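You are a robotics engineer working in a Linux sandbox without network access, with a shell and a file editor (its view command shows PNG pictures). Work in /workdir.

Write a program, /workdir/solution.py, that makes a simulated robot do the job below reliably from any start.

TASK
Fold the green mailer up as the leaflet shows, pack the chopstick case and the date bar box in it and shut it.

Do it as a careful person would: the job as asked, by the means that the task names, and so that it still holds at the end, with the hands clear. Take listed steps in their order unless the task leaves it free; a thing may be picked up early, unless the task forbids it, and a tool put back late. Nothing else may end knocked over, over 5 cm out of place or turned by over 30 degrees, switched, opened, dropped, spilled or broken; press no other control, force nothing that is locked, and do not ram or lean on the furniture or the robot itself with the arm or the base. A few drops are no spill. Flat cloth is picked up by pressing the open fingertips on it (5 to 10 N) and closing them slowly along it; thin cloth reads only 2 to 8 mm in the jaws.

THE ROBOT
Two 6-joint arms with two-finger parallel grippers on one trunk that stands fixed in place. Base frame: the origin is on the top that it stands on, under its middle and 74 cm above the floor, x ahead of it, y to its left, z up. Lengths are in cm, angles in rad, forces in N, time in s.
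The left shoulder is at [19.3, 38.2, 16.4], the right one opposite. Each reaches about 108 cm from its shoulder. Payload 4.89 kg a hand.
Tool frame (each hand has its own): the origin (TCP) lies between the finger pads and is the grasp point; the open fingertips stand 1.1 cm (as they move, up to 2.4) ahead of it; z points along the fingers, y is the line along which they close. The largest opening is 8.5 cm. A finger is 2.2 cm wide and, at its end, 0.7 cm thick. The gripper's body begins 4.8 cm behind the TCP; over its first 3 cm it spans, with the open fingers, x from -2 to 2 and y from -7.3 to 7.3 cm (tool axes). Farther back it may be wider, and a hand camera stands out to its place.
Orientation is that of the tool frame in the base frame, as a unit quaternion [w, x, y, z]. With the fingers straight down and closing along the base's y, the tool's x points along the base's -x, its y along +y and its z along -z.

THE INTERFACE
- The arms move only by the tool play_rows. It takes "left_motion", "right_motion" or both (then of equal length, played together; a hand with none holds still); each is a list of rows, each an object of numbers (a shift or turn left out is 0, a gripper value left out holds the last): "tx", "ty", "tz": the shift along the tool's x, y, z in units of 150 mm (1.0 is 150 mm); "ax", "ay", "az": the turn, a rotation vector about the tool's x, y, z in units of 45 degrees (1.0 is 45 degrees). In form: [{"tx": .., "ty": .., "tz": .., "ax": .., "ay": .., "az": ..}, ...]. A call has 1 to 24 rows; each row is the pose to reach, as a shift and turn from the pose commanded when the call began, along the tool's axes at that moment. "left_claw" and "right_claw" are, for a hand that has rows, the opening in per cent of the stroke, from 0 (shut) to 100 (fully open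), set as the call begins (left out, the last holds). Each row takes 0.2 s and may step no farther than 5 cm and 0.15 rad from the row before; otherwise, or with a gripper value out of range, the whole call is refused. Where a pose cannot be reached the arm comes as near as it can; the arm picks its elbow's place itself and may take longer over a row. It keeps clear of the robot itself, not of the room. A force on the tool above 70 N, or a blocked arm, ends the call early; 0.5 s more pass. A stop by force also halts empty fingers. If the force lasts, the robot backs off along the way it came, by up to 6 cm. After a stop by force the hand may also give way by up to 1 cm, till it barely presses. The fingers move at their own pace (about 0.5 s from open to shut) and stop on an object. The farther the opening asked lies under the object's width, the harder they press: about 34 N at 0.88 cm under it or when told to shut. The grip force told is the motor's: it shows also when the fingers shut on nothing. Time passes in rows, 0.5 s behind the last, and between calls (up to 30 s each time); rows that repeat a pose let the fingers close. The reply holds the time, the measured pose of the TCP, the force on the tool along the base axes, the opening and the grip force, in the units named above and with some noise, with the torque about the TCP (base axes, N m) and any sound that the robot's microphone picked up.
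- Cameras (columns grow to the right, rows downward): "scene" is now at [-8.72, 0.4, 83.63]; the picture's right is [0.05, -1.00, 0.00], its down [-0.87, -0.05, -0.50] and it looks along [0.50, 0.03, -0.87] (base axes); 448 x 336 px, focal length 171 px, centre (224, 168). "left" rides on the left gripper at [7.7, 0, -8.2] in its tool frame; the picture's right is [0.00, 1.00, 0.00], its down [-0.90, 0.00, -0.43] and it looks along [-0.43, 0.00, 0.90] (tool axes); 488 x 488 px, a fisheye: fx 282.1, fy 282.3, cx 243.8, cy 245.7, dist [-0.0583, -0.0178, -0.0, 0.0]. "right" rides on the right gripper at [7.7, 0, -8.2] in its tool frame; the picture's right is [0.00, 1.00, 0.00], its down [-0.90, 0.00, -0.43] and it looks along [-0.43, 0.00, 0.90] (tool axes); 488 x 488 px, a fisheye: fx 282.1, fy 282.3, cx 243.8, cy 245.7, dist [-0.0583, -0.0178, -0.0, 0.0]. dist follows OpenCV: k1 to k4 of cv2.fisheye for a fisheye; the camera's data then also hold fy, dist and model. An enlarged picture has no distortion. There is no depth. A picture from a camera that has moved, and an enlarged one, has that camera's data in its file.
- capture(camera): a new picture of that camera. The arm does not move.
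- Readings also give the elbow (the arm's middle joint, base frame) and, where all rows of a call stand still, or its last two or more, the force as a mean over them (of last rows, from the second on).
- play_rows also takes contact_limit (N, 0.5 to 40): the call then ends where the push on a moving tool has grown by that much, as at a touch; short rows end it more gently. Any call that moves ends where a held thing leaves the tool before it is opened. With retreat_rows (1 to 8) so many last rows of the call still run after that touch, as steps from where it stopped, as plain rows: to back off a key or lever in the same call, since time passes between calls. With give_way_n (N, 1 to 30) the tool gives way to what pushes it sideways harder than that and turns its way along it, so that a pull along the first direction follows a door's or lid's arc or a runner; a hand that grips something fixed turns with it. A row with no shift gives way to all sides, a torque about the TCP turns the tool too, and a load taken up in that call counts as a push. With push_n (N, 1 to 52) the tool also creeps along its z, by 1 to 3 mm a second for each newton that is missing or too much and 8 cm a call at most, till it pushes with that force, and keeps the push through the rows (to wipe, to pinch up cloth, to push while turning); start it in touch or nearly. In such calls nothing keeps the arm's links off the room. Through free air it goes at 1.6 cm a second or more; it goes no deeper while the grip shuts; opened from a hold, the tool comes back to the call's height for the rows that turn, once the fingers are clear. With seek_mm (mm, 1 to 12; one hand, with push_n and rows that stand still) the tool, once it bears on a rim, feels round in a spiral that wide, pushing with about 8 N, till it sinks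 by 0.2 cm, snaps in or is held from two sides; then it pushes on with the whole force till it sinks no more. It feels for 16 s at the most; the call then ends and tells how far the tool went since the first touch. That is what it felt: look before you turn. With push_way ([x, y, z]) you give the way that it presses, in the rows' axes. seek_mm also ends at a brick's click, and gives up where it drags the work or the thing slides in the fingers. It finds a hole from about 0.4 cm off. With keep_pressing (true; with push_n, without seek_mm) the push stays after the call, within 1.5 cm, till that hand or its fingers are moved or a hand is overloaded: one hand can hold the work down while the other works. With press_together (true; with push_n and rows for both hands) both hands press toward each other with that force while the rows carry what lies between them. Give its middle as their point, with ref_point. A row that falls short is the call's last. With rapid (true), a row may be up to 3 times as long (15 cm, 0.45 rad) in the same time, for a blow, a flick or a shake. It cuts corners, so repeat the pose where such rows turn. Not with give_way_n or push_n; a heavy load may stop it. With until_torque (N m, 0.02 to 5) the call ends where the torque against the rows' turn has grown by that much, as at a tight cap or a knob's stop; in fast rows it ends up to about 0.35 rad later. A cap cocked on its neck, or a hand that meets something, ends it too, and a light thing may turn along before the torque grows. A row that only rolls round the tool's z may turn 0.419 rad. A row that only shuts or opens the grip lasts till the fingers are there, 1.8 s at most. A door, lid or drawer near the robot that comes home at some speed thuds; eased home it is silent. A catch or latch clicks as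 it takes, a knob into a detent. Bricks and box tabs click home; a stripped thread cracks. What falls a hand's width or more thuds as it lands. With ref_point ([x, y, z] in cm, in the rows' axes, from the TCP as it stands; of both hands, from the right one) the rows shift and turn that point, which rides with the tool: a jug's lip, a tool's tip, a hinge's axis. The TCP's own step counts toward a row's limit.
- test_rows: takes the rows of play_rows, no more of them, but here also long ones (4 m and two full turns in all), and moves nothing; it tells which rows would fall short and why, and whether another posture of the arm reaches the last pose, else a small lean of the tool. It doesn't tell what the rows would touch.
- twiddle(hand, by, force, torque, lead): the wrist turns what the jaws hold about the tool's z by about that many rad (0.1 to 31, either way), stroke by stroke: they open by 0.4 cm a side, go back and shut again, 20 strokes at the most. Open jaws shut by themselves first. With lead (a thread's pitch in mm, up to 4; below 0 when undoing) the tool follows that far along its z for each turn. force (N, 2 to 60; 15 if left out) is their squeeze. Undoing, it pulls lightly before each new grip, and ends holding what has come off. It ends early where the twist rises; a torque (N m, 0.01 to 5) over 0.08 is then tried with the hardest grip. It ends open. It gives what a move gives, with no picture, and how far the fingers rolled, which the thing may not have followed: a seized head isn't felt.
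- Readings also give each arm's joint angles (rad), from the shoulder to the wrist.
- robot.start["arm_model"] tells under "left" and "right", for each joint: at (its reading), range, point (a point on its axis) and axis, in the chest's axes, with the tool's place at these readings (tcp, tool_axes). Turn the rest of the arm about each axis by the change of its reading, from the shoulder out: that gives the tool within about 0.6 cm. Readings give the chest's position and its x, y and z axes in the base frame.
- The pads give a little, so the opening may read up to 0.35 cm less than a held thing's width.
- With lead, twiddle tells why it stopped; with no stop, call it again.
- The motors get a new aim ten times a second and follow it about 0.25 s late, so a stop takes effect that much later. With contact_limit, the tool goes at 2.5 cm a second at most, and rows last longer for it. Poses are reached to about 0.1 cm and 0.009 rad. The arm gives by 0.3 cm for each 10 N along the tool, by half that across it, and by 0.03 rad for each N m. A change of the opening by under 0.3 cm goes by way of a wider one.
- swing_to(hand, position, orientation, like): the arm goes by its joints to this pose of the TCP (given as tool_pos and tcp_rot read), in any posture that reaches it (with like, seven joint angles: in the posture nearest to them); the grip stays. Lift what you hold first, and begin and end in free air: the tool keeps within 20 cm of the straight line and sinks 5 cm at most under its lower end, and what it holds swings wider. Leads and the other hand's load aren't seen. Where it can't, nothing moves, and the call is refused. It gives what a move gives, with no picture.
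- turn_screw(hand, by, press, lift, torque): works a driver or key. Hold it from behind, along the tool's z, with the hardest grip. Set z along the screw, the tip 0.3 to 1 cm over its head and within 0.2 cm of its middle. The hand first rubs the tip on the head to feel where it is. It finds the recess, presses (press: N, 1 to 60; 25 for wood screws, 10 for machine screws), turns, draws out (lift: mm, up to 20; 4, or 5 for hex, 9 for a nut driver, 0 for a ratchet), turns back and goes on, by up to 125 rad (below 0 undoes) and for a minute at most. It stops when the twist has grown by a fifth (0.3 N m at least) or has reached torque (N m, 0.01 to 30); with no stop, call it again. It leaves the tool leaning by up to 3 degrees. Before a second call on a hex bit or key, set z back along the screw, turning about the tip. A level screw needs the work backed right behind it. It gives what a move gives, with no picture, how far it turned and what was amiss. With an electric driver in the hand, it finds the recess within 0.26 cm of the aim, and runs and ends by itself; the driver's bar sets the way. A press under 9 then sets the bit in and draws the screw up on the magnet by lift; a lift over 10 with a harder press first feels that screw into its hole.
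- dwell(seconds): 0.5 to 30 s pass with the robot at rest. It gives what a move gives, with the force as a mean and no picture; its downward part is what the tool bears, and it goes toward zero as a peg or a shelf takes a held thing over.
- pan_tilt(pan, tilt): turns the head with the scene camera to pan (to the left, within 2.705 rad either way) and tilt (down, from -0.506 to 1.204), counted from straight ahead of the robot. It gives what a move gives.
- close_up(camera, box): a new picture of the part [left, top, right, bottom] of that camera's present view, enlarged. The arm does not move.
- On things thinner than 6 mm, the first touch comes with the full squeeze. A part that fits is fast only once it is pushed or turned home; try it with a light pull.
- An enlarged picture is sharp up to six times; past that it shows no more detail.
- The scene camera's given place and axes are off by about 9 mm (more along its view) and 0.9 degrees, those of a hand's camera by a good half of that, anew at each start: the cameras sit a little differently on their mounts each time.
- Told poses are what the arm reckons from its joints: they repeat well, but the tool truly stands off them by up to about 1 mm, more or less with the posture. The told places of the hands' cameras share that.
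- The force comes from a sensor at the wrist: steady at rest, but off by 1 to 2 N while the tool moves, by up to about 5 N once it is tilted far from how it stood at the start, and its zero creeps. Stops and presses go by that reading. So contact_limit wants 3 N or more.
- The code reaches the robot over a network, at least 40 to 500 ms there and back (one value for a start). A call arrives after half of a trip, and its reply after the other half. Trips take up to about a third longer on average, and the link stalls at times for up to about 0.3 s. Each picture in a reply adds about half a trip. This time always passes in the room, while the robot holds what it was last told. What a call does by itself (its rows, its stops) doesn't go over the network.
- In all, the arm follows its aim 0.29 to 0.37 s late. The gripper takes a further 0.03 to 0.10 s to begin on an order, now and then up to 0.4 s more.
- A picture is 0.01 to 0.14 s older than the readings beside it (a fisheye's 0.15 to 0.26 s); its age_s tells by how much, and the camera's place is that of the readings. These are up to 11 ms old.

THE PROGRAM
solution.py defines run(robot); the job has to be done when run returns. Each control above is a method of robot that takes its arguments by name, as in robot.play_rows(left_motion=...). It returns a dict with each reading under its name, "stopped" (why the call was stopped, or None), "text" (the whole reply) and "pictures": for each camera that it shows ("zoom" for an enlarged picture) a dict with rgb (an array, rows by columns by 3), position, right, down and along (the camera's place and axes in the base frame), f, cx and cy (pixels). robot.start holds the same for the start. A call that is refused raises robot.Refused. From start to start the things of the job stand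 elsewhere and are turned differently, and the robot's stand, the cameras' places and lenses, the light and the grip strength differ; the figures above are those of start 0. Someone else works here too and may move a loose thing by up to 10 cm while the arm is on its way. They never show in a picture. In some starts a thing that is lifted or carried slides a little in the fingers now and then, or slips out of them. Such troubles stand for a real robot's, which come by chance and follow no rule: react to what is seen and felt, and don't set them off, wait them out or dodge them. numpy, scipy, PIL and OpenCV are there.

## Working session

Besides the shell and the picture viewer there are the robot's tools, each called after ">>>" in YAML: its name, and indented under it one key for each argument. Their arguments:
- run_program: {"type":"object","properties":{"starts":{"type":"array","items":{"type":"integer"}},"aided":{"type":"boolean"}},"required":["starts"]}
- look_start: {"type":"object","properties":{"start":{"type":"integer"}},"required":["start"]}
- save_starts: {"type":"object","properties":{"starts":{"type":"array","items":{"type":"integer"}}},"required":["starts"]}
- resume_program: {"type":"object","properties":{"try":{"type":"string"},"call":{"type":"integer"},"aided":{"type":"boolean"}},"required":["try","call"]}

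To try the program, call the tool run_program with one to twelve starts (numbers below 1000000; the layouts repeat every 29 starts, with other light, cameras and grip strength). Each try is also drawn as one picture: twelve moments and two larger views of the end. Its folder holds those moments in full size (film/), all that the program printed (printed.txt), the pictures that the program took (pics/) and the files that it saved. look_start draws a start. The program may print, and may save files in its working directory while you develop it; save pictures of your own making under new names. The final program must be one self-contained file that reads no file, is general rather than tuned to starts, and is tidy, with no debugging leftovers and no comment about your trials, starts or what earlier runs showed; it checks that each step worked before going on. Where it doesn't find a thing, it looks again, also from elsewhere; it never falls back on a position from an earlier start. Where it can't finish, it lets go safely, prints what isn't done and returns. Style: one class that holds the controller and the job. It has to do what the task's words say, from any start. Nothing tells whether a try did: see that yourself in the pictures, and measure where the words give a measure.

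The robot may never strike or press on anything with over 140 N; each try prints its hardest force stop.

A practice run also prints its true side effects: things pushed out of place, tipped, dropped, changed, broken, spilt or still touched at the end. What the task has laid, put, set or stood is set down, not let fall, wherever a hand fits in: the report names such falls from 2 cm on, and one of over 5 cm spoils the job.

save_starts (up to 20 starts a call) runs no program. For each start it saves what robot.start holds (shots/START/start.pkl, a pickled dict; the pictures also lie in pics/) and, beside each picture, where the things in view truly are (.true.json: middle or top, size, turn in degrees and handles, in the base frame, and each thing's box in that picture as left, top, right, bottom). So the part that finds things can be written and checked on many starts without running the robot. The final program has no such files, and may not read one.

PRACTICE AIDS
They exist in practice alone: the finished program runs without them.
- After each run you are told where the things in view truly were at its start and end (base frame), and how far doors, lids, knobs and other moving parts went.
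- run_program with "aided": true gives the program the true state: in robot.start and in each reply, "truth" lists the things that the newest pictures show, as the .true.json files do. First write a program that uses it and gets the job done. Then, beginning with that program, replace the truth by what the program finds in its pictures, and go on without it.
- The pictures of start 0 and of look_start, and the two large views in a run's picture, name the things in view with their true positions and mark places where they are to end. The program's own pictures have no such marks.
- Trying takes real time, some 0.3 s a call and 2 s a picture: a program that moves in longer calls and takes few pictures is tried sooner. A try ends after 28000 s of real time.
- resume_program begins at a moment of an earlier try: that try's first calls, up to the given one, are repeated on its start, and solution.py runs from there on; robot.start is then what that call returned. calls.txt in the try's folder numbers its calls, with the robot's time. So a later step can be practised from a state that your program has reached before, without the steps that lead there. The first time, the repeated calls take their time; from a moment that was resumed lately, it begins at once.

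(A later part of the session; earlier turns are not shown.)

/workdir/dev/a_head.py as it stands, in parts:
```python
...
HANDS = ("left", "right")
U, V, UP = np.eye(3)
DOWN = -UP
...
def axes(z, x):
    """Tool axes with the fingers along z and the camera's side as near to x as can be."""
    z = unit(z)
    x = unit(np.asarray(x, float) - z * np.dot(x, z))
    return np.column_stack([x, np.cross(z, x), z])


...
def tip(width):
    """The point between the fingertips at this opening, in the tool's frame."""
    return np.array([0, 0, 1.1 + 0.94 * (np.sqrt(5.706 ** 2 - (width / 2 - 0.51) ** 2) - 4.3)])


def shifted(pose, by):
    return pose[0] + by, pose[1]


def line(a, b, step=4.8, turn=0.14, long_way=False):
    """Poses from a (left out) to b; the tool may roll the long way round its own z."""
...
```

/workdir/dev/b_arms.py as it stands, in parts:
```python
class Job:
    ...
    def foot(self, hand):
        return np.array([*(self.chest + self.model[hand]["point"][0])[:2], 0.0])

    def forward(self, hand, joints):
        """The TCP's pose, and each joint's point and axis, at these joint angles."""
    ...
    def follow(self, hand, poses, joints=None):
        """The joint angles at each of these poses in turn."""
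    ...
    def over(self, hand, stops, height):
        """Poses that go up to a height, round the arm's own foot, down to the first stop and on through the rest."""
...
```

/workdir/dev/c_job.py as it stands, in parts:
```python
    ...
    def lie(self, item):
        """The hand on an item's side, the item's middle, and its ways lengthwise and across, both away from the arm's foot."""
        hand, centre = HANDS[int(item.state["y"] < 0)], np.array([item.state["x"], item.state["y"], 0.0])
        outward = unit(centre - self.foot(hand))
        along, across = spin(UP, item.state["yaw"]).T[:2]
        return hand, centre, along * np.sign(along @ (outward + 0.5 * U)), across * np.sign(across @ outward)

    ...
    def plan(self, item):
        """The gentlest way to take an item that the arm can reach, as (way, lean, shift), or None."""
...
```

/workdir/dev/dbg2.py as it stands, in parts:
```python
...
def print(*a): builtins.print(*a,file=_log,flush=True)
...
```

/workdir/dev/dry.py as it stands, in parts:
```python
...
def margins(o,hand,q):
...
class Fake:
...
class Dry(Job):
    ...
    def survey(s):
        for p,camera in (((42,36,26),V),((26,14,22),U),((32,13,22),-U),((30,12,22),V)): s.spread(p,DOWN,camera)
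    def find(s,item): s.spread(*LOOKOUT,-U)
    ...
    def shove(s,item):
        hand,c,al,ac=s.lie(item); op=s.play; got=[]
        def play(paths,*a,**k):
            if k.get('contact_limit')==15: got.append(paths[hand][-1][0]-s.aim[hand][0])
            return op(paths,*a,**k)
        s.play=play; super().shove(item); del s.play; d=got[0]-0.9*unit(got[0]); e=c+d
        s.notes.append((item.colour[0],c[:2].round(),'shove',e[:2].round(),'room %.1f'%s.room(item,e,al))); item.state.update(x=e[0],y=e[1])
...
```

```bash
cd /workdir; sed -n 330,600p dev/c_job.py; cat dev/dbg2.py; cat dev/mk.sh; cat dev/dry.py; cat tmp/d8.py; cat tmp/dall.sh
```

```text
        self.wait(8)
        self.go("right", [front(angle) for angle in sweep(144, 60, 15)])
        self.folds["front"] = 82

    # ---- ears and side walls

    def tuck_ear(self, side, end):
        """Sweep an ear (end: -1 front, +1 back) round its crease till it lies against its wall."""
        hand, turns = self.hand(side), [0, 30, 60, 90, 120, 145, 170]
        if end < 0:
            keys = [[84, 84, 84, 82, 76, 68, 64], [4.6] * 7, [0, 8, 15, 22, 25, 18, 10], [35, 33, 22, 5, -8, -18, -15]]
        else:
            keys = [[84, 84, 84, 80, 72, 62, 56], [5.2, 5, 4.8, 4.6, 4.6, 4.6, 4.6], [27, 28, 28, 25, 25, 18, 10],
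                    [-20, -18, -14, -8, -10, -18, -15]]

        def finger(turn, gap=0.0):
            wall, radius, lean_u, lean_v = (np.interp(turn, turns, key) for key in keys)
            up, inward = np.array([0, end * cos(wall), sin(wall)]), np.array([0, -end * sin(wall), cos(wall)])
            back = side * U * sin(turn) - inward * cos(turn)
            point = np.array([10 * side, HALF_V * end, 0.15]) + radius * (side * U * cos(turn) + inward * sin(turn))
            point += up * max(1.4 - point[2], 0.3) / up[2]
            R = leaning(side * lean_u, end * lean_v, side * U)
            return self.tool(point + back * (0.15 + 1.1 * abs(back @ R[:, 0]) + 0.75 * abs(back @ R[:, 1]) + gap), R)
        behind = shifted(finger(0, 3.4 if end > 0 else 2.6), UP * 0.6)
        if end > 0:
            self.reach(hand, self.tool((18.5 * side, 10.8, 2), leaning(10 * side, -20, side * U)), 12, 0)
        else:
            self.reach(hand, shifted(behind, self.frame @ V * -1.5), 12, 0)
        self.go(hand, [behind, finger(0, 1)])
        self.go(hand, [finger(turn) for turn in np.linspace(0, 160, 14)])
        #D self.f(hand, 'ear'); self.tell()
        self.wait(3)
        R = leaning(side * 12, 0, side * U)
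        self.go(hand, [finger(145)] + [self.tool((u * side, v * end, z), R) for u, v, z in ((5.4, 1.8, 2), (4.4, 0.5, 2), (5.5, 0, 9))])
        self.folds["front ear" if end < 0 else "back ear", side] = 88

    def tuck_ears(self, side):
        self.hold_down(self.hand(-side), -6.5 * side, 0, -side * U, 7, 22)
        self.tuck_ear(side, 1)
        self.tuck_ear(side, -1)
        self.park(side)
        self.look("back", "front", ("back ear", side), ("front ear", side), hands=[self.hand(side)])

    def raise_side(self, side):
        """Break the creases of a side's inner and outer wall, so that both stand up a little."""
        hand, out = self.hand(side), side * U
        self.pry(hand, 17.72 * out, out, 6.6, 9, 12)
        self.go(hand, [self.against(17.72 * out - V, out, 6.6, angle) for angle in np.linspace(18, 180, 18)])
        self.wait(3)
        self.go(hand, [self.against(17.72 * out - V, out, 6.6, angle) for angle in np.linspace(180, 70, 6)])
        self.pry(hand, HALF_U * out, out, 7.5, 7, 0)
        self.go(hand, [self.against(HALF_U * out - V, out, 7.4, angle) for angle in np.linspace(20, 89, 8)])
        #D self.f(hand, 'outer'); self.tell(hand)
        self.wait(2)
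        self.go(hand, [self.tool(out * 19 + UP * 6.5, axes(DOWN, out))])
        self.folds.update({("outer", side): 46, ("top", side): 11, ("inner", side): 86})

    def nudge_front(self, side):
        """Set the front wall upright again."""
        def at(v):
            return self.tool((6 * side, v - 1.25, 4.6), axes(DOWN, -V))
        self.reach(self.hand(side), at(-10.2), 12, 0)
        self.go(self.hand(side), [at(v) for v in (-9, -8, -7.2, -6.6, -6.2, -6.2, -6.2, -6.2, -6.2, -7, -8)])
        self.folds["front"] = 83

    def hold_back_wall(self, side):
        """Pinch a back ear, raise the back wall by it and pin the mailer down with it."""
        def ear(wall, back=0.0):
            up, inward = np.array([0, cos(wall), sin(wall)]), np.array([0, -sin(wall), cos(wall)])
            R = leaning(0, 76 - wall, -V)
            return self.tool(np.array([10 * side, HALF_V, 0.15]) + 4.0 * inward + 0.15 * up - back * R[:, 2], R)
        hand, rest = self.hand(side), self.folds["back"]
        self.reach(hand, ear(rest, 7), 14, 3)
        self.go(hand, [ear(rest, 3.5), ear(rest)])
        self.grip(hand, 0)
        self.must_pinch(hand, "the back ear")
        self.go(hand, [ear(wall) for wall in sweep(rest, 86, 4.2)] + [ear(86, -d) for d in (0.3, 0.6, 0.9)])
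        #D self.f(hand, 'ear up'); self.tell()
        self.folds["back"] = 87

    def roll_side(self, side):
        """Raise a side wall, roll its inner wall over the ears and press its tabs home. The hand stays on it."""
        hand = self.hand(side)

        def straddle(u, z, lean, width, forward=16):
            """The open jaws across the wall, by the outer finger's tip."""
            R = spin(U, forward) @ leaning(side * lean, 0, -V)
            return self.tool((side * u, 2.7, z), R, tip(width) + V * side * np.sign(R[0, 1]) * width / 2)
        self.reach(hand, straddle(17.2, 3.4, 10, STROKE), 16, STROKE)
        self.go(hand, [straddle(HALF_U + 5.7 * cos(a) + 0.15 * sin(a), 0.15 + 5.7 * sin(a), 14, STROKE) for a in (35, 45, 55, 65, 75, 83)]
                + [straddle(10.85, 6.1, 30, STROKE)])
        for width in (7.3, 6.1, 4.9):
            self.go(hand, [straddle(10.85, 6.1, 30, width)], width)
        self.go(hand, [straddle(10.75, z, lean, 4.9) for z, lean in ((6.0, 24), (5.8, 18), (5.4, 12), (4.8, 7), (4.2, 3), (3.6, 0))])
        #D self.f(hand, 'down'); self.tell(hand)
        self.heard = ""
        for width in (3.9, 2.9, 1.9, 1.0):
            self.go(hand, [straddle(10.55, 3.6, 0, width)], max(width - 1, 0))
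        #D self.f(hand, 'shut'); self.tell(hand)
        self.go(hand, [straddle(10.9, z, 0, 1.8, lean) for z, lean in ((3.6, 16), (3.6, 16), (3.5, 25), (3.3, 34), (3.1, 42))], 1.8)
        self.go(hand, [straddle(10.5, 3.1, 0, 1, 42)] * 3, 0.9)
        z = 3.0
        for width in (0.9,) * 7 + (1.4, 0, 1.4, 0.9, 1.4, 0, 1.4):
            z -= np.clip(GIVE * (53 - self.push(hand)[2]), -0.3, 0.45)
            self.play({hand: [straddle(10.5, z, 0, 1, 42)] * 3}, width)
            #D self.f(hand, 'pushed')
            if self.heard.count("click") > 1:
                break
        self.go(hand, [shifted(self.aim[hand], UP * GIVE * max(self.push(hand)[2] - 18, 0))])
        #D self.f(hand, 'eased ' + self.heard); self.tell(hand)
        self.folds.update({("outer", side): 90, ("top", side): 88, ("inner", side): 92, "back": 88, "front": 85})

    # ---- the lid

    @staticmethod
    def on_lid(shut, u, along, out=0.0):
        """A point by the lid, along it from its crease and out from its inner face, and those two ways."""
        way, inward = np.array([0, -sin(shut), cos(shut)]), np.array([0, -cos(shut), -sin(shut)])
        return np.array([u, HALF_V + 0.15, WALL + 0.15]) + along * way + out * inward, way, inward

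    def side_pinch(self, side, back=0.0):
        R = leaning(0, -24, -V)
        return self.tool(np.array([10 * side, -1.5, 4.2]) - back * R[:, 2], R)

    def fold_flap(self):
        """Crease the tuck flap while the other hand holds a side wall."""
        def pinch(flap, radius=1.7):
            way = self.on_lid(flap - 1.5, 0, 0)[1]
            return self.tool(self.on_lid(-1.5, -4, LID)[0] + radius * way, axes(-way, -U))
        self.reach("left", self.side_pinch(1, 5.2), 14, 3.5)
        self.go("left", [self.side_pinch(1)])
        self.grip("left", 0)
        self.slide((np.clip(self.table_front - 4.5, 32, 35.5), *BENCH[1:]), lambda: {"left": self.side_pinch(1)})
        self.reach("right", pinch(0, 7.5), 29, 5)
        self.go("right", [pinch(0)])
        self.grip("right", 0)
        self.must_pinch("right", "the flap")
        self.go("right", [pinch(flap) for flap in np.linspace(0, 100, 18)])
        #D self.f("right", 'flap over'); self.tell()
        self.wait(2)
        self.go("right", [pinch(flap) for flap in np.linspace(100, 55, 8)])
        self.let_go("right", 3)
        self.let_go("left", 3.5)
        self.folds["flap"] = 54

    def fold_wings(self):
        """Fold both wings in, and lower the lid by them till they are between the side walls."""
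        def pinch(side, turn, shut, back=0.0):
            root, way, inward = self.on_lid(shut, 9.2 * side, 7.8)
            wing = side * U * cos(turn) + inward * sin(turn)
            R = axes(-way * cos(32) - wing * sin(32), -wing)
            return self.tool(root + 2.8 * wing - back * R[:, 2], R)

        def both(stops, width=None):
            self.go_both({self.hand(side): self.route(self.hand(side), [pinch(side, *stop) for stop in stops]) for side in (1, -1)}, width)
        rest = self.folds["back"] + self.folds["lid"] - 90
        for side in (1, -1):
            self.reach(self.hand(side), pinch(side, 0, rest, 5.5), 20, 4)
        both([(0, rest)])
        both([(0, rest)] * 3, 0)
        for hand in HANDS:
            self.must_pinch(hand, "a wing")
        both([(turn, np.interp(turn, [0, 96], [rest, 8])) for turn in np.linspace(0, 96, 17)])
        #D self.f('left', 'wings in'); self.f('right'); self.tell()
        self.slide((BENCH[0] + 0.5, *BENCH[1:]), lambda: {self.hand(side): pinch(side, 96, 8) for side in (1, -1)})
        both([(96, shut) for shut in np.linspace(8, 36, 6)] + [(94, shut) for shut in np.linspace(36, 54, 5)])
        #D self.f('left', 'lid down'); self.f('right'); self.tell()
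        self.wait(3)
        both([(94, 54)] * 3, 1.8)
        both([(94, 54, back) for back in (2, 5, 9, 12)])
        self.folds.update({"lid": 36, ("wing", 1): 87, ("wing", -1): 87})

    def tuck_flap(self):
        """Lead the flap in behind the front wall and press the lid shut; the other hand backs the mailer."""
        width = 5.0

        def astride(lid, flap, gap=0.0):
            """One fingertip on the lid and the other on the flap, with the crease between them."""
            crease, way, _ = self.on_lid(lid, 0, LID + 0.15 * sin(flap / 2) / cos(flap / 2), -0.15)
            behind = np.interp(flap, [53, 90, 113], [2, 3, 5])
            ahead = np.sqrt(width ** 2 - (behind * sin(flap)) ** 2) - behind * cos(flap)
            a, b = crease - behind * way, crease + ahead * self.on_lid(lid + flap, 0, 0)[1]
            return self.tool((a + b) / 2, axes(np.cross(U, b - a), -U), tip(width) + UP * gap)

        def backing(u, gap, z):
            return self.tool((u, HALF_V + 1.4 + gap, z), leaning(35, 0, V))
        self.reach("left", backing(0, 1.8, 5), 24, 0)
        self.go("left", [backing(0, 0, 5)])
        self.reach("right", astride(26, 50, 2), 23, width)
        self.go("right", [astride(lid, 52) for lid in np.linspace(26, 48, 7)] + [astride(48, flap) for flap in np.linspace(52, 113, 10)])
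        #D self.f("right", 'flap'); self.tell()
        self.go("right", [astride(lid, 113) for lid in np.linspace(48, 71, 8)])
        #D self.f("right", 'tucked'); self.tell()
        self.go("right", [astride(np.interp(flap, [50, 113], [78, 71]), flap) for flap in np.linspace(113, -10, 16)])
        idle = self.push("right")[2]
        for lids in ((82, 86, 89), (91,), (93,), (95,)):
            self.go("right", [astride(lid, -10) for lid in lids])
            #D self.f("right", 'press'); self.tell()
            if self.push("right")[2] - idle > 5:
                break
        self.wait(4)
        self.go("right", [astride(lid, -10) for lid in (88, 80, 70)])
        self.go("left", [backing(0, 2.5, 6), backing(6, 2.5, 14)])
        self.folds.update({"lid": 90, "flap": 89, "back": 91})

    # ---- the job

    def erect(self):
        self.fetch()
        self.raise_back()
        self.fold_front()
        self.park(-1, 1)
        self.look("back", "front")
        self.tuck_ears(-1)
        self.park(1)
        self.tuck_ears(1)
        self.raise_side(1)
        self.nudge_front(1)
        self.park(1, -1)
        self.look("back", "front", ("outer", 1), ("inner", 1))
        self.hold_back_wall(-1)
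        self.roll_side(1)
        self.let_go("right")
        self.park(-1)
        self.look(("back ear", -1), ("front ear", -1), hands=["right"])
        self.raise_side(-1)
        self.roll_side(-1)
        for side in (-1, 1):
            self.let_go(self.hand(side))
            self.park(side)
        self.look(("outer", 1), ("outer", -1), "lid")

    def fill(self):
        side = self.pack(self.bar, -0.5, 0)
        self.shove_back(side, self.bar)
        self.park(side)
        self.park(self.pack(self.case, -1.5, 5))
        self.park(1, -1)
        self.look()

    def shut(self):
        self.fold_flap()
        self.park(1, -1)
        self.look("flap", "lid")
        self.fold_wings()
        self.park(-1, 1)
        self.look("lid", "flap", ("wing", 1), ("wing", -1))
        self.tuck_flap()
        self.park(-1, 1)
        self.look("lid", "flap")

    def work(self):
        self.survey()
        for item in (self.bar, self.case):
            self.ready(item, True)
        self.park(1, -1)
        self.look()
        self.erect()
        self.fill()
        self.shut()


def run(robot):
    Job(robot).work()

import os, builtins, pickle, traceback
np.set_printoptions(precision=2,suppress=True,linewidth=220)
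_log=open('log.txt','w')
def print(*a): builtins.print(*a,file=_log,flush=True)
START=int(os.getcwd().split('start')[-1].split('_')[0]) if 'start' in os.getcwd() else -1
NAMES={'front':'front wall','back':'back wall','lid':'lid','flap':'tuck flap'}
for _s,_n in ((1,'right'),(-1,'left')):
    for _k,_v in (('front ear','front ear'),('back ear','back ear'),('wing','lid wing'),('outer','outer wall'),('top','wall top'),('inner','inner wall')): NAMES[_k,_s]=_n+' '+_v
def short(k): return k if isinstance(k,str) else ''.join(w[0] for w in k[0].split())+'+-'[k[1]<0]
class Dbg(Job):
    aided=False; keep=True
    def __init__(s,robot,resume=None):
        s.aided='truth' in robot.start
        if resume:
            robot.start.update(robot.dwell(seconds=0.5)); robot.start.setdefault('pictures',{'scene':None}); robot.start['pictures'].setdefault('scene',None); robot.start['arm_model']=resume['model']
        super().__init__(robot); s.T={}; s.n=0; s.calls=0
        if resume:
            s.mounts=resume['mounts']; s.folds.update(resume['folds']); s.table_front=resume['front']; s.head=s.snap('scene'); s.bar.state.update(resume['bar']); s.case.state.update(resume['case'])
    def save(s,tag):
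        s.wait(0.5); print('SAVE',tag,'t=%.1f'%s.reply['clock'])
        open('state_%s.txt'%tag,'w').write(repr(dict(model=s.model,mounts={k:float(v) for k,v in s.mounts.items()},folds={k:float(v) for k,v in s.folds.items()},front=float(s.table_front),bar={k:float(v) for k,v in s.bar.state.items()},case={k:float(v) for k,v in s.case.state.items()})))
    def note(s,stopped,short):
        if stopped and 'changed by as much' not in stopped: print('STOP',stopped[:110])
        known=('clock','stopped','text','pictures','truth','chest','head pan','left_','right_','left joints','right joints')
        for k,v in s.reply.items():
            if not k.startswith(known): print('  !!',k[:60],str(v)[:160])
    def got(s,r):
        if s.reply['clock']!=getattr(s,'tT',None): s.T={}
        s.tT=s.reply['clock']; s.T.update({t['name'].replace('green mailer ',''):t for t in r.get('truth',[])})
    def true(s): return {k:s.T[n]['now'] for k,n in NAMES.items() if n in s.T and 'now' in s.T[n]}
    def merr(s):
        m=s.T.get('green mailer')
        return 'err %s%s'%((s.local(np.array(m['centre']))[:2]*-1).round(2),'%.1f'%wrap(s.folds['yaw']-m['yaw'])+(' tilt %d'%m['tilt'] if m['tilt'] else '')) if m else ''
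    def its(s): return ' '.join('%s %s %d%s'%(n[0],s.local(np.array(t['centre'])).round(1),wrap(t['yaw']-s.folds['yaw'],180),' tilt%d'%t['tilt'] if t.get('tilt') else '') for n,t in s.T.items() if n in ('chopstick case','date bar box') and np.abs(s.local(np.array(t['centre'])))[0]<14)
    def tell(s,cam='scene'):
        if not s.aided or QUIET: return
        s.snap(cam); print('  t=%.0f'%s.reply['clock'],s.merr(),' '.join('%s:%.0f'%(short(k),v) for k,v in s.true().items() if abs(v-s.folds[k])>4),s.its())
    def dump(s,kind,**d):
        s.n+=1
        if s.keep:
            d['views']=[{k:v for k,v in x.items() if k!='shades'} for x in d['views']]
            pickle.dump(dict(d,mounts=s.mounts,T=s.T,folds=dict(s.folds)),open('%s%02d.pkl'%(kind,s.n),'wb'))
    def looked(s,views,believed,creases,agreed,lost):
        s.dump('look',views=views,believed=dict(believed),creases=creases); tr=s.true()
        print('LOOK%d t=%.0f'%(s.n,s.reply['clock']),'%.1f %.1f %.1f'%tuple(s.folds[k] for k in PLACE),s.merr(),'ag %.2f'%agreed,'LOST'*lost,s.counts[-3:],' '.join('%s:%.0f/%s'%(short(k),s.folds[k],'%.0f'%tr[k] if k in tr else '') for k in NAMES if k in creases or abs(tr.get(k,s.folds[k])-s.folds[k])>5),s.its())
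    def found(s,item,views,tag):
        s.dump('item',views=views,item=item.name,state=dict(item.state)); t=s.T.get(item.name[4:]); st=item.state
        print('ITEM%d t=%.0f'%(s.n,s.reply['clock']),item.colour,tag,'%.1f %.1f %.0f'%(st['x'],st['y'],st['yaw']),'err %.2f %.2f %.1f'%(st['x']-t['centre'][0],st['y']-t['centre'][1],wrap(st['yaw']-t['yaw'],180)) if t else '',s.counts)
    def f(s,h,tag=''):
        p,R=s.pose(h); w=s.opening(h)
        print(tag,h[0],s.local(p+R@tip(w)).round(1),'F',s.push(h).round(0),'w',w)
QUIET=False
def run(robot):
    b=Dbg(robot,RESUME)
    try: main(b,robot); print('END t=%.0f'%b.reply['clock'])
    except Exception as e:
        print('FAILED',repr(e),[f.name+':%d'%f.lineno for f in traceback.extract_tb(e.__traceback__)][1:]); b.f('left'); b.f('right'); b.tell()
RESUME=None
cd /workdir; python3 dev/build.py debug; date +%T
import pickle, inspect, json, sys, numpy as np
sys.path.insert(0,'/workdir/dev'); import build
exec(build.final())
np.set_printoptions(precision=1,suppress=True,linewidth=200)
def seg(X,a,c):
    t=np.clip((X-a)@(c-a)/((c-a)@(c-a)),0,1); return np.linalg.norm(X-a-t[:,None]*(c-a),axis=1).min()
def margins(o,hand,q):
    k=1 if hand=='left' else -1
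    p,R,pts,ax=o.forward(hand,q)
    L=lambda a,b:np.linspace(a,b,8); sh=pts[1]; c=np.array([6,42*k,sh[2]]); el=pts[3]; el2=el+(sh-c)-((el-c)@ax[1])*ax[1]; foot=np.array([6,42*k,0.]); grip=L(pts[6],p-R[:,2]*5); cam=p+R@[7.7,0,-9]
    m=min(seg(L(pts[5],pts[6]),sh,el2)-14.2,seg(grip,c,sh)-12.5,seg(cam[None],c,sh)-10.1,seg(grip,foot,foot+[0,0,8])-17,seg(pts[4][None],foot,foot+[0,0,18])-14.4)
    cn=pts[6]-R[:,2]*((pts[6]-pts[5])@R[:,2]); e=lambda a,b,d:a+unit(a-b)*d
    X=np.vstack([L(pts[3],pts[4]),L(e(pts[4],pts[5],2),pts[5]),L(e(pts[5],cn,2.5),cn),L(e(cn,pts[6],2.5),pts[6]),L(pts[6],p),cam])
    A=np.vstack([X,el2]); o.big=getattr(o,'big',{}); o.big[hand]=np.vstack([L(foot,c),L(c,e(sh,c,1.5)),L(sh,el2),L(e(el2,el,1.5),el)])
    return dict(m=m,elx=min(el[0],el2[0]),y=-(A[:,1]*k).max(),x=-A[:,0].max(),z=np.vstack([pts[4:],cam+[0,0,3]])[:,2].min(),q6=175-abs(np.degrees(q[6])),mast=np.linalg.norm(X[:,:2],axis=1).min()),X
class Fake:
    class Refused(Exception): pass
    def __init__(s,k):
        s.start=pickle.load(open(f'/workdir/shots/{k}/start.pkl','rb')); s.o=Job(s.start and s); s.cmd=dict(s.o.aim); s.q={h:np.array(s.start[h+'_joint angles']) for h in HANDS}
        s.w={h:8.5 for h in HANDS}; s.t=0; s.log={}; s.X={h:margins(s.o,h,s.q[h])[1] for h in HANDS}
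    def rep(s):
        r={'clock':s.t,'stopped':None,'text':'every row is in reach'}
        for h in HANDS:
            x,y,z,w=Rotation.from_matrix(s.cmd[h][1]).as_quat()
            r.update({h+'_tool_pos':s.cmd[h][0],h+'_tcp_rot':[w,x,y,z],h+'_contact_force':[0,0,0],h+'_ft_torque':[0,0,0],h+'_gripper_width':s.w[h],h+'_joint angles':s.q[h]})
        return r
    def dwell(s,seconds): s.t+=seconds+.5; return s.rep()
    def play_rows(s,**a):
        names=[f.function for f in inspect.stack(0)][::-1]; i=max([0]+[j for j,n in enumerate(names) if n in ('main','work','erect','fill','shut')]); tag=names[i+1]
        if not s.log or not list(s.log)[-1].endswith(':'+tag): s.log[f'{len(s.log)}:{tag}']={}
        D=s.log[list(s.log)[-1]]; c0=dict(s.cmd); n=0
        for h in HANDS:
            if h+'_claw' in a: s.w[h]=a[h+'_claw']*.085
        for j in range(24):
            for h in HANDS:
                rows=a.get(h+'_motion') or []
                if j>=len(rows): continue
                n=j+1; r=rows[j]; p,R=c0[h]
                s.cmd[h]=(p+R@np.array([r['tx'],r['ty'],r['tz']])*15,R@Rotation.from_rotvec(np.array([r['ax'],r['ay'],r['az']])*np.pi/4).as_matrix())
                s.q[h]=s.o.follow(h,[s.cmd[h]],s.q[h])[0]; M,s.X[h]=margins(s.o,h,s.q[h])
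                M['miss']=-np.linalg.norm(s.o.forward(h,s.q[h])[0]-s.cmd[h][0]); dd=np.linalg.norm(s.X['left'][:,None]-s.X['right'][None],axis=2); M['other']=dd.min(); oh=HANDS[h=='left']; dist=lambda a,b:np.linalg.norm(a[:,None]-b[None],axis=2).min(); M['arm']=min(dist(s.X[h],s.o.big[oh]),dist(s.o.big[h],s.X[oh])); M['wrist']=min(dd[:32].min(),dd[:,:32].min())
                for k,v in M.items(): D[h[0]+'.'+k]=min(D.get(h[0]+'.'+k,1e9),v)
        s.t+=.2*n+.7; return s.rep()
    LIM=dict(m=1.5,elx=-17,y=-58,x=-62,z=7,q6=5,mast=11,miss=-.2,other=8.5,wrist=9,arm=12.5)
    def report(s,full=False):
        for n,D in s.log.items():
            bad=' '.join('%s %.1f'%(k,v) for k,v in D.items() if full or v<s.LIM[k[2:]])
            if bad: print('  ',n,bad)
        print('   t',round(s.t))
    def test_rows(s,**a):
        (k,rows),=a.items(); h=k[:-7]; p,R=s.cmd[h]; q=s.q[h]; last=s.cmd[h]
        for r in rows:
            pose=(p+R@np.array([r['tx'],r['ty'],r['tz']])*15,R@Rotation.from_rotvec(np.array([r['ax'],r['ay'],r['az']])*np.pi/4).as_matrix())
            q=s.o.follow(h,line(last,pose),q)[-1]; last=pose; M=margins(s.o,h,q)[0]
            if np.linalg.norm(margins(s.o,h,q)[1][:,None]-np.vstack([s.X[HANDS[h=='left']],s.o.big[HANDS[h=='left']]])[None],axis=2).min()<11 or M['m']<0 or M['mast']<9.5 or np.degrees(q[3])>163.5 or np.linalg.norm(s.o.forward(h,q)[0]-pose[0])>.3: return {'text':'fall short'}
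        return {'text':'ok'}
    def pan_tilt(s,**a): return s.rep()
def truth(k):
    T={}
    for f in (f'/workdir/shots/{k}/pics/000_{c}.true.json' for c in ('scene','left','right')): T.update({t['name']:t for t in json.load(open(f))['things']})
    return T
class Dry(Job):
    def __init__(s,r,k):
        super().__init__(r); s.T=truth(k)
        for th,n in ((s.mailer,'green mailer'),(s.bar,'date bar box'),(s.case,'chopstick case')):
            if n in s.T: th.state.update(zip(PLACE,(*s.T[n]['centre'][:2],s.T[n]['yaw'])))
        s.table_front=points_of(s.mailer)[:,0].max(); s.notes=[]
    def must(s,ok,what):
        if not ok and 'out of reach' in what: raise Trouble(what)
    def survey(s):
        for p,camera in (((42,36,26),V),((26,14,22),U),((32,13,22),-U),((30,12,22),V)): s.spread(p,DOWN,camera)
    def find(s,item): s.spread(*LOOKOUT,-U)
    def look(s,*a,**k): return 0
    def snap(s,c): return None
    def fit(s,*a): return 1
    def holds(s,*a): return True
    def shove(s,item):
        hand,c,al,ac=s.lie(item); op=s.play; got=[]
        def play(paths,*a,**k):
            if k.get('contact_limit')==15: got.append(paths[hand][-1][0]-s.aim[hand][0])
            return op(paths,*a,**k)
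        s.play=play; super().shove(item); del s.play; d=got[0]-0.9*unit(got[0]); e=c+d
        s.notes.append((item.colour[0],c[:2].round(),'shove',e[:2].round(),'room %.1f'%s.room(item,e,al))); item.state.update(x=e[0],y=e[1])
    def move_aside(s,item,style):
        s.notes.append((item.colour[0],np.array([item.state[k] for k in PLACE]).round(),style[1:])); super().move_aside(item,style); s.notes.append(int(item.state['y']))
exec(open('dev/dry.py').read())
for k in map(int,sys.argv[1:]):
    r=Fake(k); b=Dry(r,k)
    try: b.work()
    except Trouble as e: print('FAIL',e)
    print(k,b.notes); r.report()
cd /workdir; python3 tmp/d8.py 0 1 2 3 4 5 6 7 8 9 10 11 12 > tmp/o1.txt 2>&1 & python3 tmp/d8.py 13 14 16 17 18 19 20 21 22 24 26 27 28 > tmp/o2.txt 2>&1; wait; cat tmp/o1.txt tmp/o2.txt | grep -v -E "raise_back|fold_front|tuck_ears|raise_side|fold_flap|fold_wings|3[0-9]:park|tuck_flap|   t |survey" | sed -e 's/array//g' -e 's/  */ /g'
```

```bash
cd /workdir; cat > tmp/sh1.py <<'E'
exec(open('dev/dry.py').read())
class Fake2(Fake):
    def test_rows(s,**a):
        (k,rows),=a.items(); h=k[:-7]; p,R=s.cmd[h]; q=s.q[h]; last=s.cmd[h]; worst={}
        for i,r in enumerate(rows):
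            pose=(p+R@np.array([r['tx'],r['ty'],r['tz']])*15,R@Rotation.from_rotvec(np.array([r['ax'],r['ay'],r['az']])*np.pi/4).as_matrix())
            q=s.o.follow(h,line(last,pose),q)[-1]; last=pose; M=margins(s.o,h,q)[0]
            D=dict(oth=np.linalg.norm(margins(s.o,h,q)[1][:,None]-np.vstack([s.X[HANDS[h=='left']],s.o.big[HANDS[h=='left']]])[None],axis=2).min(),m=M['m'],mast=M['mast'],q3=163.5-np.degrees(q[3]),miss=-np.linalg.norm(s.o.forward(h,q)[0]-pose[0]),elx=M['elx'])
            for kk,v in D.items():
                if v<worst.get(kk,(1e9,))[0]: worst[kk]=(round(float(v),1),i)
        if inspect.stack()[2].function=='shove': print('    ',worst)
        return super().test_rows(**a)
for k in map(int,sys.argv[1:]):
    r=Fake2(k); b=Dry(r,k); b.survey()
    for it in (b.bar,b.case):
        b.find(it)
        if b.plan(it) is None:
            h,c,al,ac=b.lie(it); print(k,it.colour,h,c[:2],al[:2],ac[:2],'r',np.linalg.norm(c-b.foot(h)).round(1))
            try: b.shove(it); print('   ',b.notes)
            except Trouble as e: print('   FAIL')
E
python3 tmp/sh1.py 2 7 12 13 19 21 27 17 10 16
```

```text
2 yellow left [ 8.9 26.8] [0.9 0.4] [ 0.4 -0.9] r 15.5
     {'oth': (26.7, 8), 'm': (2.5, 20), 'mast': (7.1, 9), 'q3': (16.9, 21), 'miss': (-0.0, 23), 'elx': (-8.7, 11)}
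     {'oth': (33.3, 23), 'm': (-1.9, 13), 'mast': (15.9, 8), 'q3': (10.3, 13), 'miss': (-0.0, 23), 'elx': (-13.2, 12)}
   FAIL
7 yellow left [ 1.8 28.1] [1.  0.1] [ 0.1 -1. ] r 14.5
     {'oth': (27.9, 6), 'm': (1.0, 21), 'mast': (1.5, 7), 'q3': (14.7, 22), 'miss': (-0.0, 23), 'elx': (-8.7, 6)}
     {'oth': (31.9, 23), 'm': (-2.8, 14), 'mast': (4.7, 23), 'q3': (8.8, 14), 'miss': (-0.0, 23), 'elx': (-12.7, 13)}
   FAIL
12 red right [  3.7 -27.5] [ 1.  -0.2] [0.2 1. ] r 14.7
     {'oth': (30.9, 23), 'm': (-2.1, 13), 'mast': (7.0, 11), 'q3': (9.7, 13), 'miss': (-0.0, 23), 'elx': (-13.2, 12)}
     {'oth': (26.9, 6), 'm': (0.9, 23), 'mast': (1.5, 8), 'q3': (14.6, 23), 'miss': (-0.0, 23), 'elx': (-8.6, 12)}
   FAIL
13 yellow left [ 4.8 26.1] [-0.9 -0.5] [ 0.5 -0.9] r 16.0
     {'oth': (26.6, 7), 'm': (0.8, 23), 'mast': (3.3, 10), 'q3': (14.7, 23), 'miss': (-0.0, 23), 'elx': (-7.7, 7)}
     {'oth': (32.9, 23), 'm': (-2.0, 12), 'mast': (10.6, 9), 'q3': (10.1, 13), 'miss': (-0.0, 23), 'elx': (-13.6, 12)}
   FAIL
19 yellow left [ 6.5 26.5] [0.9 0.3] [ 0.3 -0.9] r 15.5
     {'oth': (31.7, 23), 'm': (-1.8, 13), 'mast': (11.6, 8), 'q3': (10.3, 13), 'miss': (-0.0, 23), 'elx': (-13.2, 12)}
     {'oth': (26.6, 7), 'm': (2.1, 20), 'mast': (3.0, 8), 'q3': (16.3, 22), 'miss': (-0.0, 23), 'elx': (-7.7, 7)}
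   FAIL
21 red right [  3.9 -20.8] [-0.8  0.5] [0.5 0.8] r 21.3
     {'oth': (28.3, 9), 'm': (3.6, 12), 'mast': (8.2, 11), 'q3': (17.8, 13), 'miss': (-0.0, 23), 'elx': (-9.1, 12)}
     {'oth': (27.2, 8), 'm': (5.2, 23), 'mast': (4.3, 9), 'q3': (21.0, 23), 'miss': (-0.0, 23), 'elx': (-7.8, 8)}
   FAIL
27 yellow left [ 1.4 19.9] [-0.9 -0.4] [ 0.4 -0.9] r 22.6
     {'oth': (26.8, 8), 'm': (5.9, 23), 'mast': (1.7, 9), 'q3': (22.2, 23), 'miss': (-0.0, 23), 'elx': (-7.9, 8)}
     {'oth': (25.9, 23), 'm': (4.3, 13), 'mast': (3.8, 11), 'q3': (18.9, 14), 'miss': (-0.0, 23), 'elx': (-8.8, 13)}
   FAIL
17 red right [ 18.8 -42.3] [ 0.1 -1. ] [1.  0.1] r 12.8
     {'oth': (61.2, 7), 'm': (-3.9, 8), 'mast': (33.8, 7), 'q3': (6.9, 8), 'miss': (-0.0, 18), 'elx': (-7.8, 7)}
     {'oth': (58.8, 3), 'm': (0.1, 15), 'mast': (38.6, 18), 'q3': (13.4, 18), 'miss': (-0.0, 21), 'elx': (-3.1, 7)}
    [('r', array([ 19., -42.]), 'shove', array([ 20., -56.]), 'room 16.0')]
10 red right [  6.3 -20.8] [-0.2  1. ] [1.  0.2] r 21.2
     {'oth': (39.9, 23), 'm': (-4.9, 11), 'mast': (15.6, 23), 'q3': (7.7, 11), 'miss': (-0.0, 23), 'elx': (-14.6, 10)}
     {'oth': (37.7, 11), 'm': (0.0, 12), 'mast': (12.7, 11), 'q3': (9.9, 13), 'miss': (-0.0, 23), 'elx': (-13.1, 12)}
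    [('r', array([  6., -21.]), 'shove', array([ 16., -19.]), 'room -1.5')]
16 red right [ 13.5 -28.6] [ 0.8 -0.6] [0.6 0.8] r 15.3
     {'oth': (29.6, 9), 'm': (2.6, 19), 'mast': (14.1, 7), 'q3': (17.1, 21), 'miss': (-0.0, 23), 'elx': (-7.9, 11)}
    [('r', array([ 14., -29.]), 'shove', array([ 25., -37.]), 'room 6.5')]
```

```bash
cd /workdir; cat > tmp/sh2.py <<'E'
exec(open('dev/dry.py').read())
def approach(hand,pose):
    return [shifted(pose,UP*5+U*max(28-pose[0][0],0)),shifted(pose,UP*3.4),pose]
def worst(r,b,h,path):
    W={}
    for q,pose in zip(b.follow(h,path),path):
        M=margins(r.o,h,q)[0]
        D=dict(m=M['m'],mast=M['mast'],q3=163.5-np.degrees(q[3]),elx=M['elx'],q6=M['q6'],miss=-np.linalg.norm(r.o.forward(h,q)[0]-pose[0]))
        for k,v in D.items(): W[k]=min(W.get(k,1e9),round(float(v),1))
    return W
for k in map(int,sys.argv[1:]):
    r=Fake(k); b=Dry(r,k); b.survey(); b.approach=approach
    for it in (b.bar,b.case):
        b.find(it); st=b.plan(it)
        h,c,al,ac=b.lie(it)
        if st is None or st[1:]!=(25,0): print(k,it.colour,h,c[:2],al[:2],ac[:2],'r',np.linalg.norm(c-b.foot(h)).round(1),st)
        if st is None:
            for name,way,dist,behind,width in (('rake',ac,10,it.width/2+2.3,7),('end',al*np.sign(al[0]),14,it.length/2+1.6,0)):
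                if way[0]<-.4: continue
                best=[]
                for lean in (0,12,25,40):
                  for fw in (0,20,35):
                    for cam in (-1,1):
                        R=axes(DOWN-ac*np.tan(np.radians(lean))-al*np.sign(al[0])*np.tan(np.radians(fw)),cam*ac)
                        start=c-way*behind+UP*1.3-R@tip(width),R
                        path=b.over(h,approach(h,start),14)+line(start,shifted(start,way*dist),2)
                        W=worst(r,b,h,path); best.append((min(W['m'],W['mast']-9.5,W['q6'],W['miss']*10+5),lean,fw,cam,W))
                for x in sorted(best,key=lambda x:-x[0])[:3]: print('     ',name,x[1:])
E
python3 tmp/sh2.py 2 7 12 13 19 21 27 17 10 16 11 0
```

```text
2 yellow left [ 8.9 26.8] [0.9 0.4] [ 0.4 -0.9] r 15.5 None
      rake (40, 0, -1, {'m': -1.9, 'mast': 17.7, 'q3': 10.3, 'elx': -13.2, 'q6': 138.2, 'miss': -0.0})
      rake (40, 0, 1, {'m': -1.9, 'mast': 17.7, 'q3': 10.4, 'elx': -13.1, 'q6': 7.4, 'miss': -0.0})
      rake (40, 20, -1, {'m': -2.3, 'mast': 22.8, 'q3': 9.9, 'elx': -12.3, 'q6': 122.7, 'miss': -0.0})
      end (40, 20, -1, {'m': 2.7, 'mast': 19.3, 'q3': 17.4, 'elx': -8.7, 'q6': 130.0, 'miss': -0.0})
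      end (40, 20, 1, {'m': 2.7, 'mast': 15.5, 'q3': 17.5, 'elx': -8.7, 'q6': 22.6, 'miss': -0.0})
      end (40, 0, -1, {'m': 2.9, 'mast': 12.1, 'q3': 17.5, 'elx': -8.5, 'q6': 147.1, 'miss': -0.0})
7 yellow left [ 1.8 28.1] [1.  0.1] [ 0.1 -1. ] r 14.5 None
      rake (40, 20, -1, {'m': -3.5, 'mast': 12.0, 'q3': 7.6, 'elx': -14.9, 'q6': 109.5, 'miss': -0.0})
      rake (40, 20, 1, {'m': -3.5, 'mast': 10.9, 'q3': 7.6, 'elx': -15.0, 'q6': 27.1, 'miss': -0.0})
      rake (40, 0, 1, {'m': -3.3, 'mast': 5.5, 'q3': 8.8, 'elx': -14.5, 'q6': 5.8, 'miss': -0.0})
      end (40, 20, -1, {'m': 1.2, 'mast': 10.8, 'q3': 15.3, 'elx': -10.4, 'q6': 116.3, 'miss': -0.0})
      end (40, 20, 1, {'m': 1.2, 'mast': 10.8, 'q3': 15.3, 'elx': -10.4, 'q6': 21.0, 'miss': -0.0})
      end (40, 35, 1, {'m': 0.9, 'mast': 15.2, 'q3': 13.2, 'elx': -10.4, 'q6': 38.9, 'miss': -0.0})
7 red right [ 27.  -36.6] [-0.1  1. ] [1.  0.1] r 21.7 (array([-0.1,  1. ,  0. ]), 25, 1)
12 red right [  3.7 -27.5] [ 1.  -0.2] [0.2 1. ] r 14.7 None
      rake (40, 0, -1, {'m': -2.1, 'mast': 10.4, 'q3': 9.7, 'elx': -13.5, 'q6': 131.5, 'miss': -0.0})
      rake (40, 0, 1, {'m': -2.1, 'mast': 10.4, 'q3': 9.7, 'elx': -13.5, 'q6': 4.6, 'miss': -0.0})
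      rake (40, 20, -1, {'m': -2.8, 'mast': 17.2, 'q3': 8.3, 'elx': -14.7, 'q6': 117.6, 'miss': -0.0})
      end (40, 20, -1, {'m': 1.1, 'mast': 12.2, 'q3': 15.1, 'elx': -9.9, 'q6': 124.7, 'miss': -0.0})
      end (40, 20, 1, {'m': 1.1, 'mast': 12.2, 'q3': 15.1, 'elx': -9.9, 'q6': 17.1, 'miss': -0.0})
      end (40, 35, 1, {'m': 0.7, 'mast': 13.8, 'q3': 12.9, 'elx': -10.4, 'q6': 35.4, 'miss': -0.0})
13 yellow left [ 4.8 26.1] [-0.9 -0.5] [ 0.5 -0.9] r 16.0 None
      rake (40, 0, 1, {'m': -1.3, 'mast': 16.2, 'q3': 10.1, 'elx': -13.6, 'q6': 1.1, 'miss': -0.0})
      rake (40, 0, -1, {'m': -2.0, 'mast': 16.2, 'q3': 10.1, 'elx': -13.6, 'q6': 142.6, 'miss': -0.0})
      rake (40, 20, 1, {'m': -2.4, 'mast': 17.9, 'q3': 7.5, 'elx': -15.4, 'q6': 22.9, 'miss': -0.0})
      end (40, 20, -1, {'m': 1.1, 'mast': 17.1, 'q3': 15.1, 'elx': -9.6, 'q6': 133.9, 'miss': -0.0})
      end (40, 20, 1, {'m': 1.1, 'mast': 13.5, 'q3': 15.1, 'elx': -9.6, 'q6': 15.6, 'miss': -0.0})
      end (40, 35, 1, {'m': 0.7, 'mast': 14.9, 'q3': 12.9, 'elx': -9.7, 'q6': 33.9, 'miss': -0.0})
19 yellow left [ 6.5 26.5] [0.9 0.3] [ 0.3 -0.9] r 15.5 None
      rake (40, 0, -1, {'m': -1.8, 'mast': 14.9, 'q3': 10.3, 'elx': -13.2, 'q6': 136.5, 'miss': -0.0})
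      rake (40, 0, 1, {'m': -1.8, 'mast': 14.9, 'q3': 10.3, 'elx': -13.2, 'q6': 5.6, 'miss': -0.0})
      rake (40, 20, -1, {'m': -2.4, 'mast': 20.6, 'q3': 9.2, 'elx': -13.5, 'q6': 121.5, 'miss': -0.0})
      end (40, 20, -1, {'m': 2.3, 'mast': 16.7, 'q3': 16.9, 'elx': -9.2, 'q6': 128.9, 'miss': -0.0})
      end (40, 20, 1, {'m': 2.3, 'mast': 13.7, 'q3': 16.9, 'elx': -9.2, 'q6': 20.6, 'miss': -0.0})
      end (40, 35, 1, {'m': 1.9, 'mast': 14.9, 'q3': 14.8, 'elx': -8.6, 'q6': 38.2, 'miss': -0.0})
19 red right [ 22.1 -34.4] [ 0.5 -0.9] [0.9 0.5] r 17.8 (array([ 0.5, -0.9, -0. ]), 50, 1)
21 red right [  3.9 -20.8] [-0.8  0.5] [0.5 0.8] r 21.3 (array([-0.8,  0.5, -0. ]), 12, 1)
27 yellow left [ 1.4 19.9] [-0.9 -0.4] [ 0.4 -0.9] r 22.6 (array([-0.9, -0.4, -0. ]), 12, 1)
17 red right [ 18.8 -42.3] [ 0.1 -1. ] [1.  0.1] r 12.8 None
      rake (40, 20, -1, {'m': -3.8, 'mast': 31.3, 'q3': 8.3, 'elx': -3.7, 'q6': 125.3, 'miss': -0.0})
      rake (40, 20, 1, {'m': -3.8, 'mast': 31.3, 'q3': 8.3, 'elx': -3.7, 'q6': 33.1, 'miss': -0.0})
      rake (40, 35, -1, {'m': -3.8, 'mast': 32.5, 'q3': 9.8, 'elx': 0.5, 'q6': 110.5, 'miss': -0.0})
      end (40, 0, -1, {'m': 0.5, 'mast': 39.0, 'q3': 14.0, 'elx': -2.6, 'q6': 144.0, 'miss': -0.0})
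      end (40, 0, 1, {'m': 0.5, 'mast': 38.9, 'q3': 14.0, 'elx': -2.6, 'q6': 2.3, 'miss': -0.0})
      end (40, 20, -1, {'m': 0.4, 'mast': 37.4, 'q3': 14.0, 'elx': -3.1, 'q6': 124.8, 'miss': -0.0})
10 yellow left [24.  44.3] [0.6 0.8] [ 0.8 -0.6] r 18.1 (array([0.6, 0.8, 0. ]), 25, 1)
16 red right [ 13.5 -28.6] [ 0.8 -0.6] [0.6 0.8] r 15.3 None
      rake (40, 0, -1, {'m': -1.4, 'mast': 24.5, 'q3': 11.0, 'elx': -11.5, 'q6': 144.4, 'miss': -0.0})
      rake (40, 0, 1, {'m': -1.4, 'mast': 24.5, 'q3': 11.0, 'elx': -11.5, 'q6': 9.3, 'miss': -0.0})
      rake (40, 20, -1, {'m': -1.6, 'mast': 29.2, 'q3': 11.3, 'elx': -8.8, 'q6': 127.5, 'miss': -0.0})
      end (40, 0, -1, {'m': 3.0, 'mast': 18.6, 'q3': 17.7, 'elx': -7.6, 'q6': 150.2, 'miss': -0.0})
      end (40, 20, -1, {'m': 2.9, 'mast': 23.5, 'q3': 17.6, 'elx': -7.3, 'q6': 130.2, 'miss': -0.0})
      end (40, 20, 1, {'m': 2.9, 'mast': 20.5, 'q3': 17.6, 'elx': -7.3, 'q6': 22.5, 'miss': -0.0})
11 yellow left [19.5 36.1] [0.7 0.8] [ 0.8 -0.7] r 14.7 None
      rake (40, 35, -1, {'m': -1.8, 'mast': 38.7, 'q3': 13.2, 'elx': -0.7, 'q6': 108.7, 'miss': -0.0})
      rake (40, 35, 1, {'m': -1.8, 'mast': 38.7, 'q3': 13.2, 'elx': -0.7, 'q6': 50.7, 'miss': -0.0})
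      rake (40, 20, -1, {'m': -2.1, 'mast': 39.3, 'q3': 10.7, 'elx': -5.1, 'q6': 122.0, 'miss': -0.0})
      end (40, 0, -1, {'m': 1.8, 'mast': 29.7, 'q3': 15.9, 'elx': -6.4, 'q6': 138.4, 'miss': -0.0})
      end (40, 0, 1, {'m': 1.8, 'mast': 29.7, 'q3': 15.9, 'elx': -6.4, 'q6': 11.3, 'miss': -0.0})
      end (40, 20, -1, {'m': 1.6, 'mast': 34.6, 'q3': 16.3, 'elx': -3.4, 'q6': 121.5, 'miss': -0.0})
0 yellow left [19.1 33.5] [0.7 0.7] [ 0.7 -0.7] r 15.6 None
      rake (40, 35, -1, {'m': -1.2, 'mast': 38.2, 'q3': 13.9, 'elx': -0.5, 'q6': 111.3, 'miss': -0.0})
      rake (40, 35, 1, {'m': -1.2, 'mast': 38.2, 'q3': 14.0, 'elx': -0.5, 'q6': 48.8, 'miss': -0.0})
      rake (40, 20, -1, {'m': -1.4, 'mast': 37.2, 'q3': 11.9, 'elx': -4.4, 'q6': 125.2, 'miss': -0.0})
      end (40, 0, -1, {'m': 3.0, 'mast': 27.4, 'q3': 17.7, 'elx': -6.0, 'q6': 141.3, 'miss': -0.0})
      end (40, 0, 1, {'m': 3.0, 'mast': 27.4, 'q3': 17.7, 'elx': -6.0, 'q6': 8.9, 'miss': -0.0})
      end (40, 20, -1, {'m': 2.9, 'mast': 32.2, 'q3': 17.8, 'elx': -3.6, 'q6': 123.8, 'miss': -0.0})
0 red right [ 20.5 -36.6] [ 0.8 -0.6] [0.6 0.8] r 15.5 (array([ 0.8, -0.6, -0. ]), 40, 1)
```

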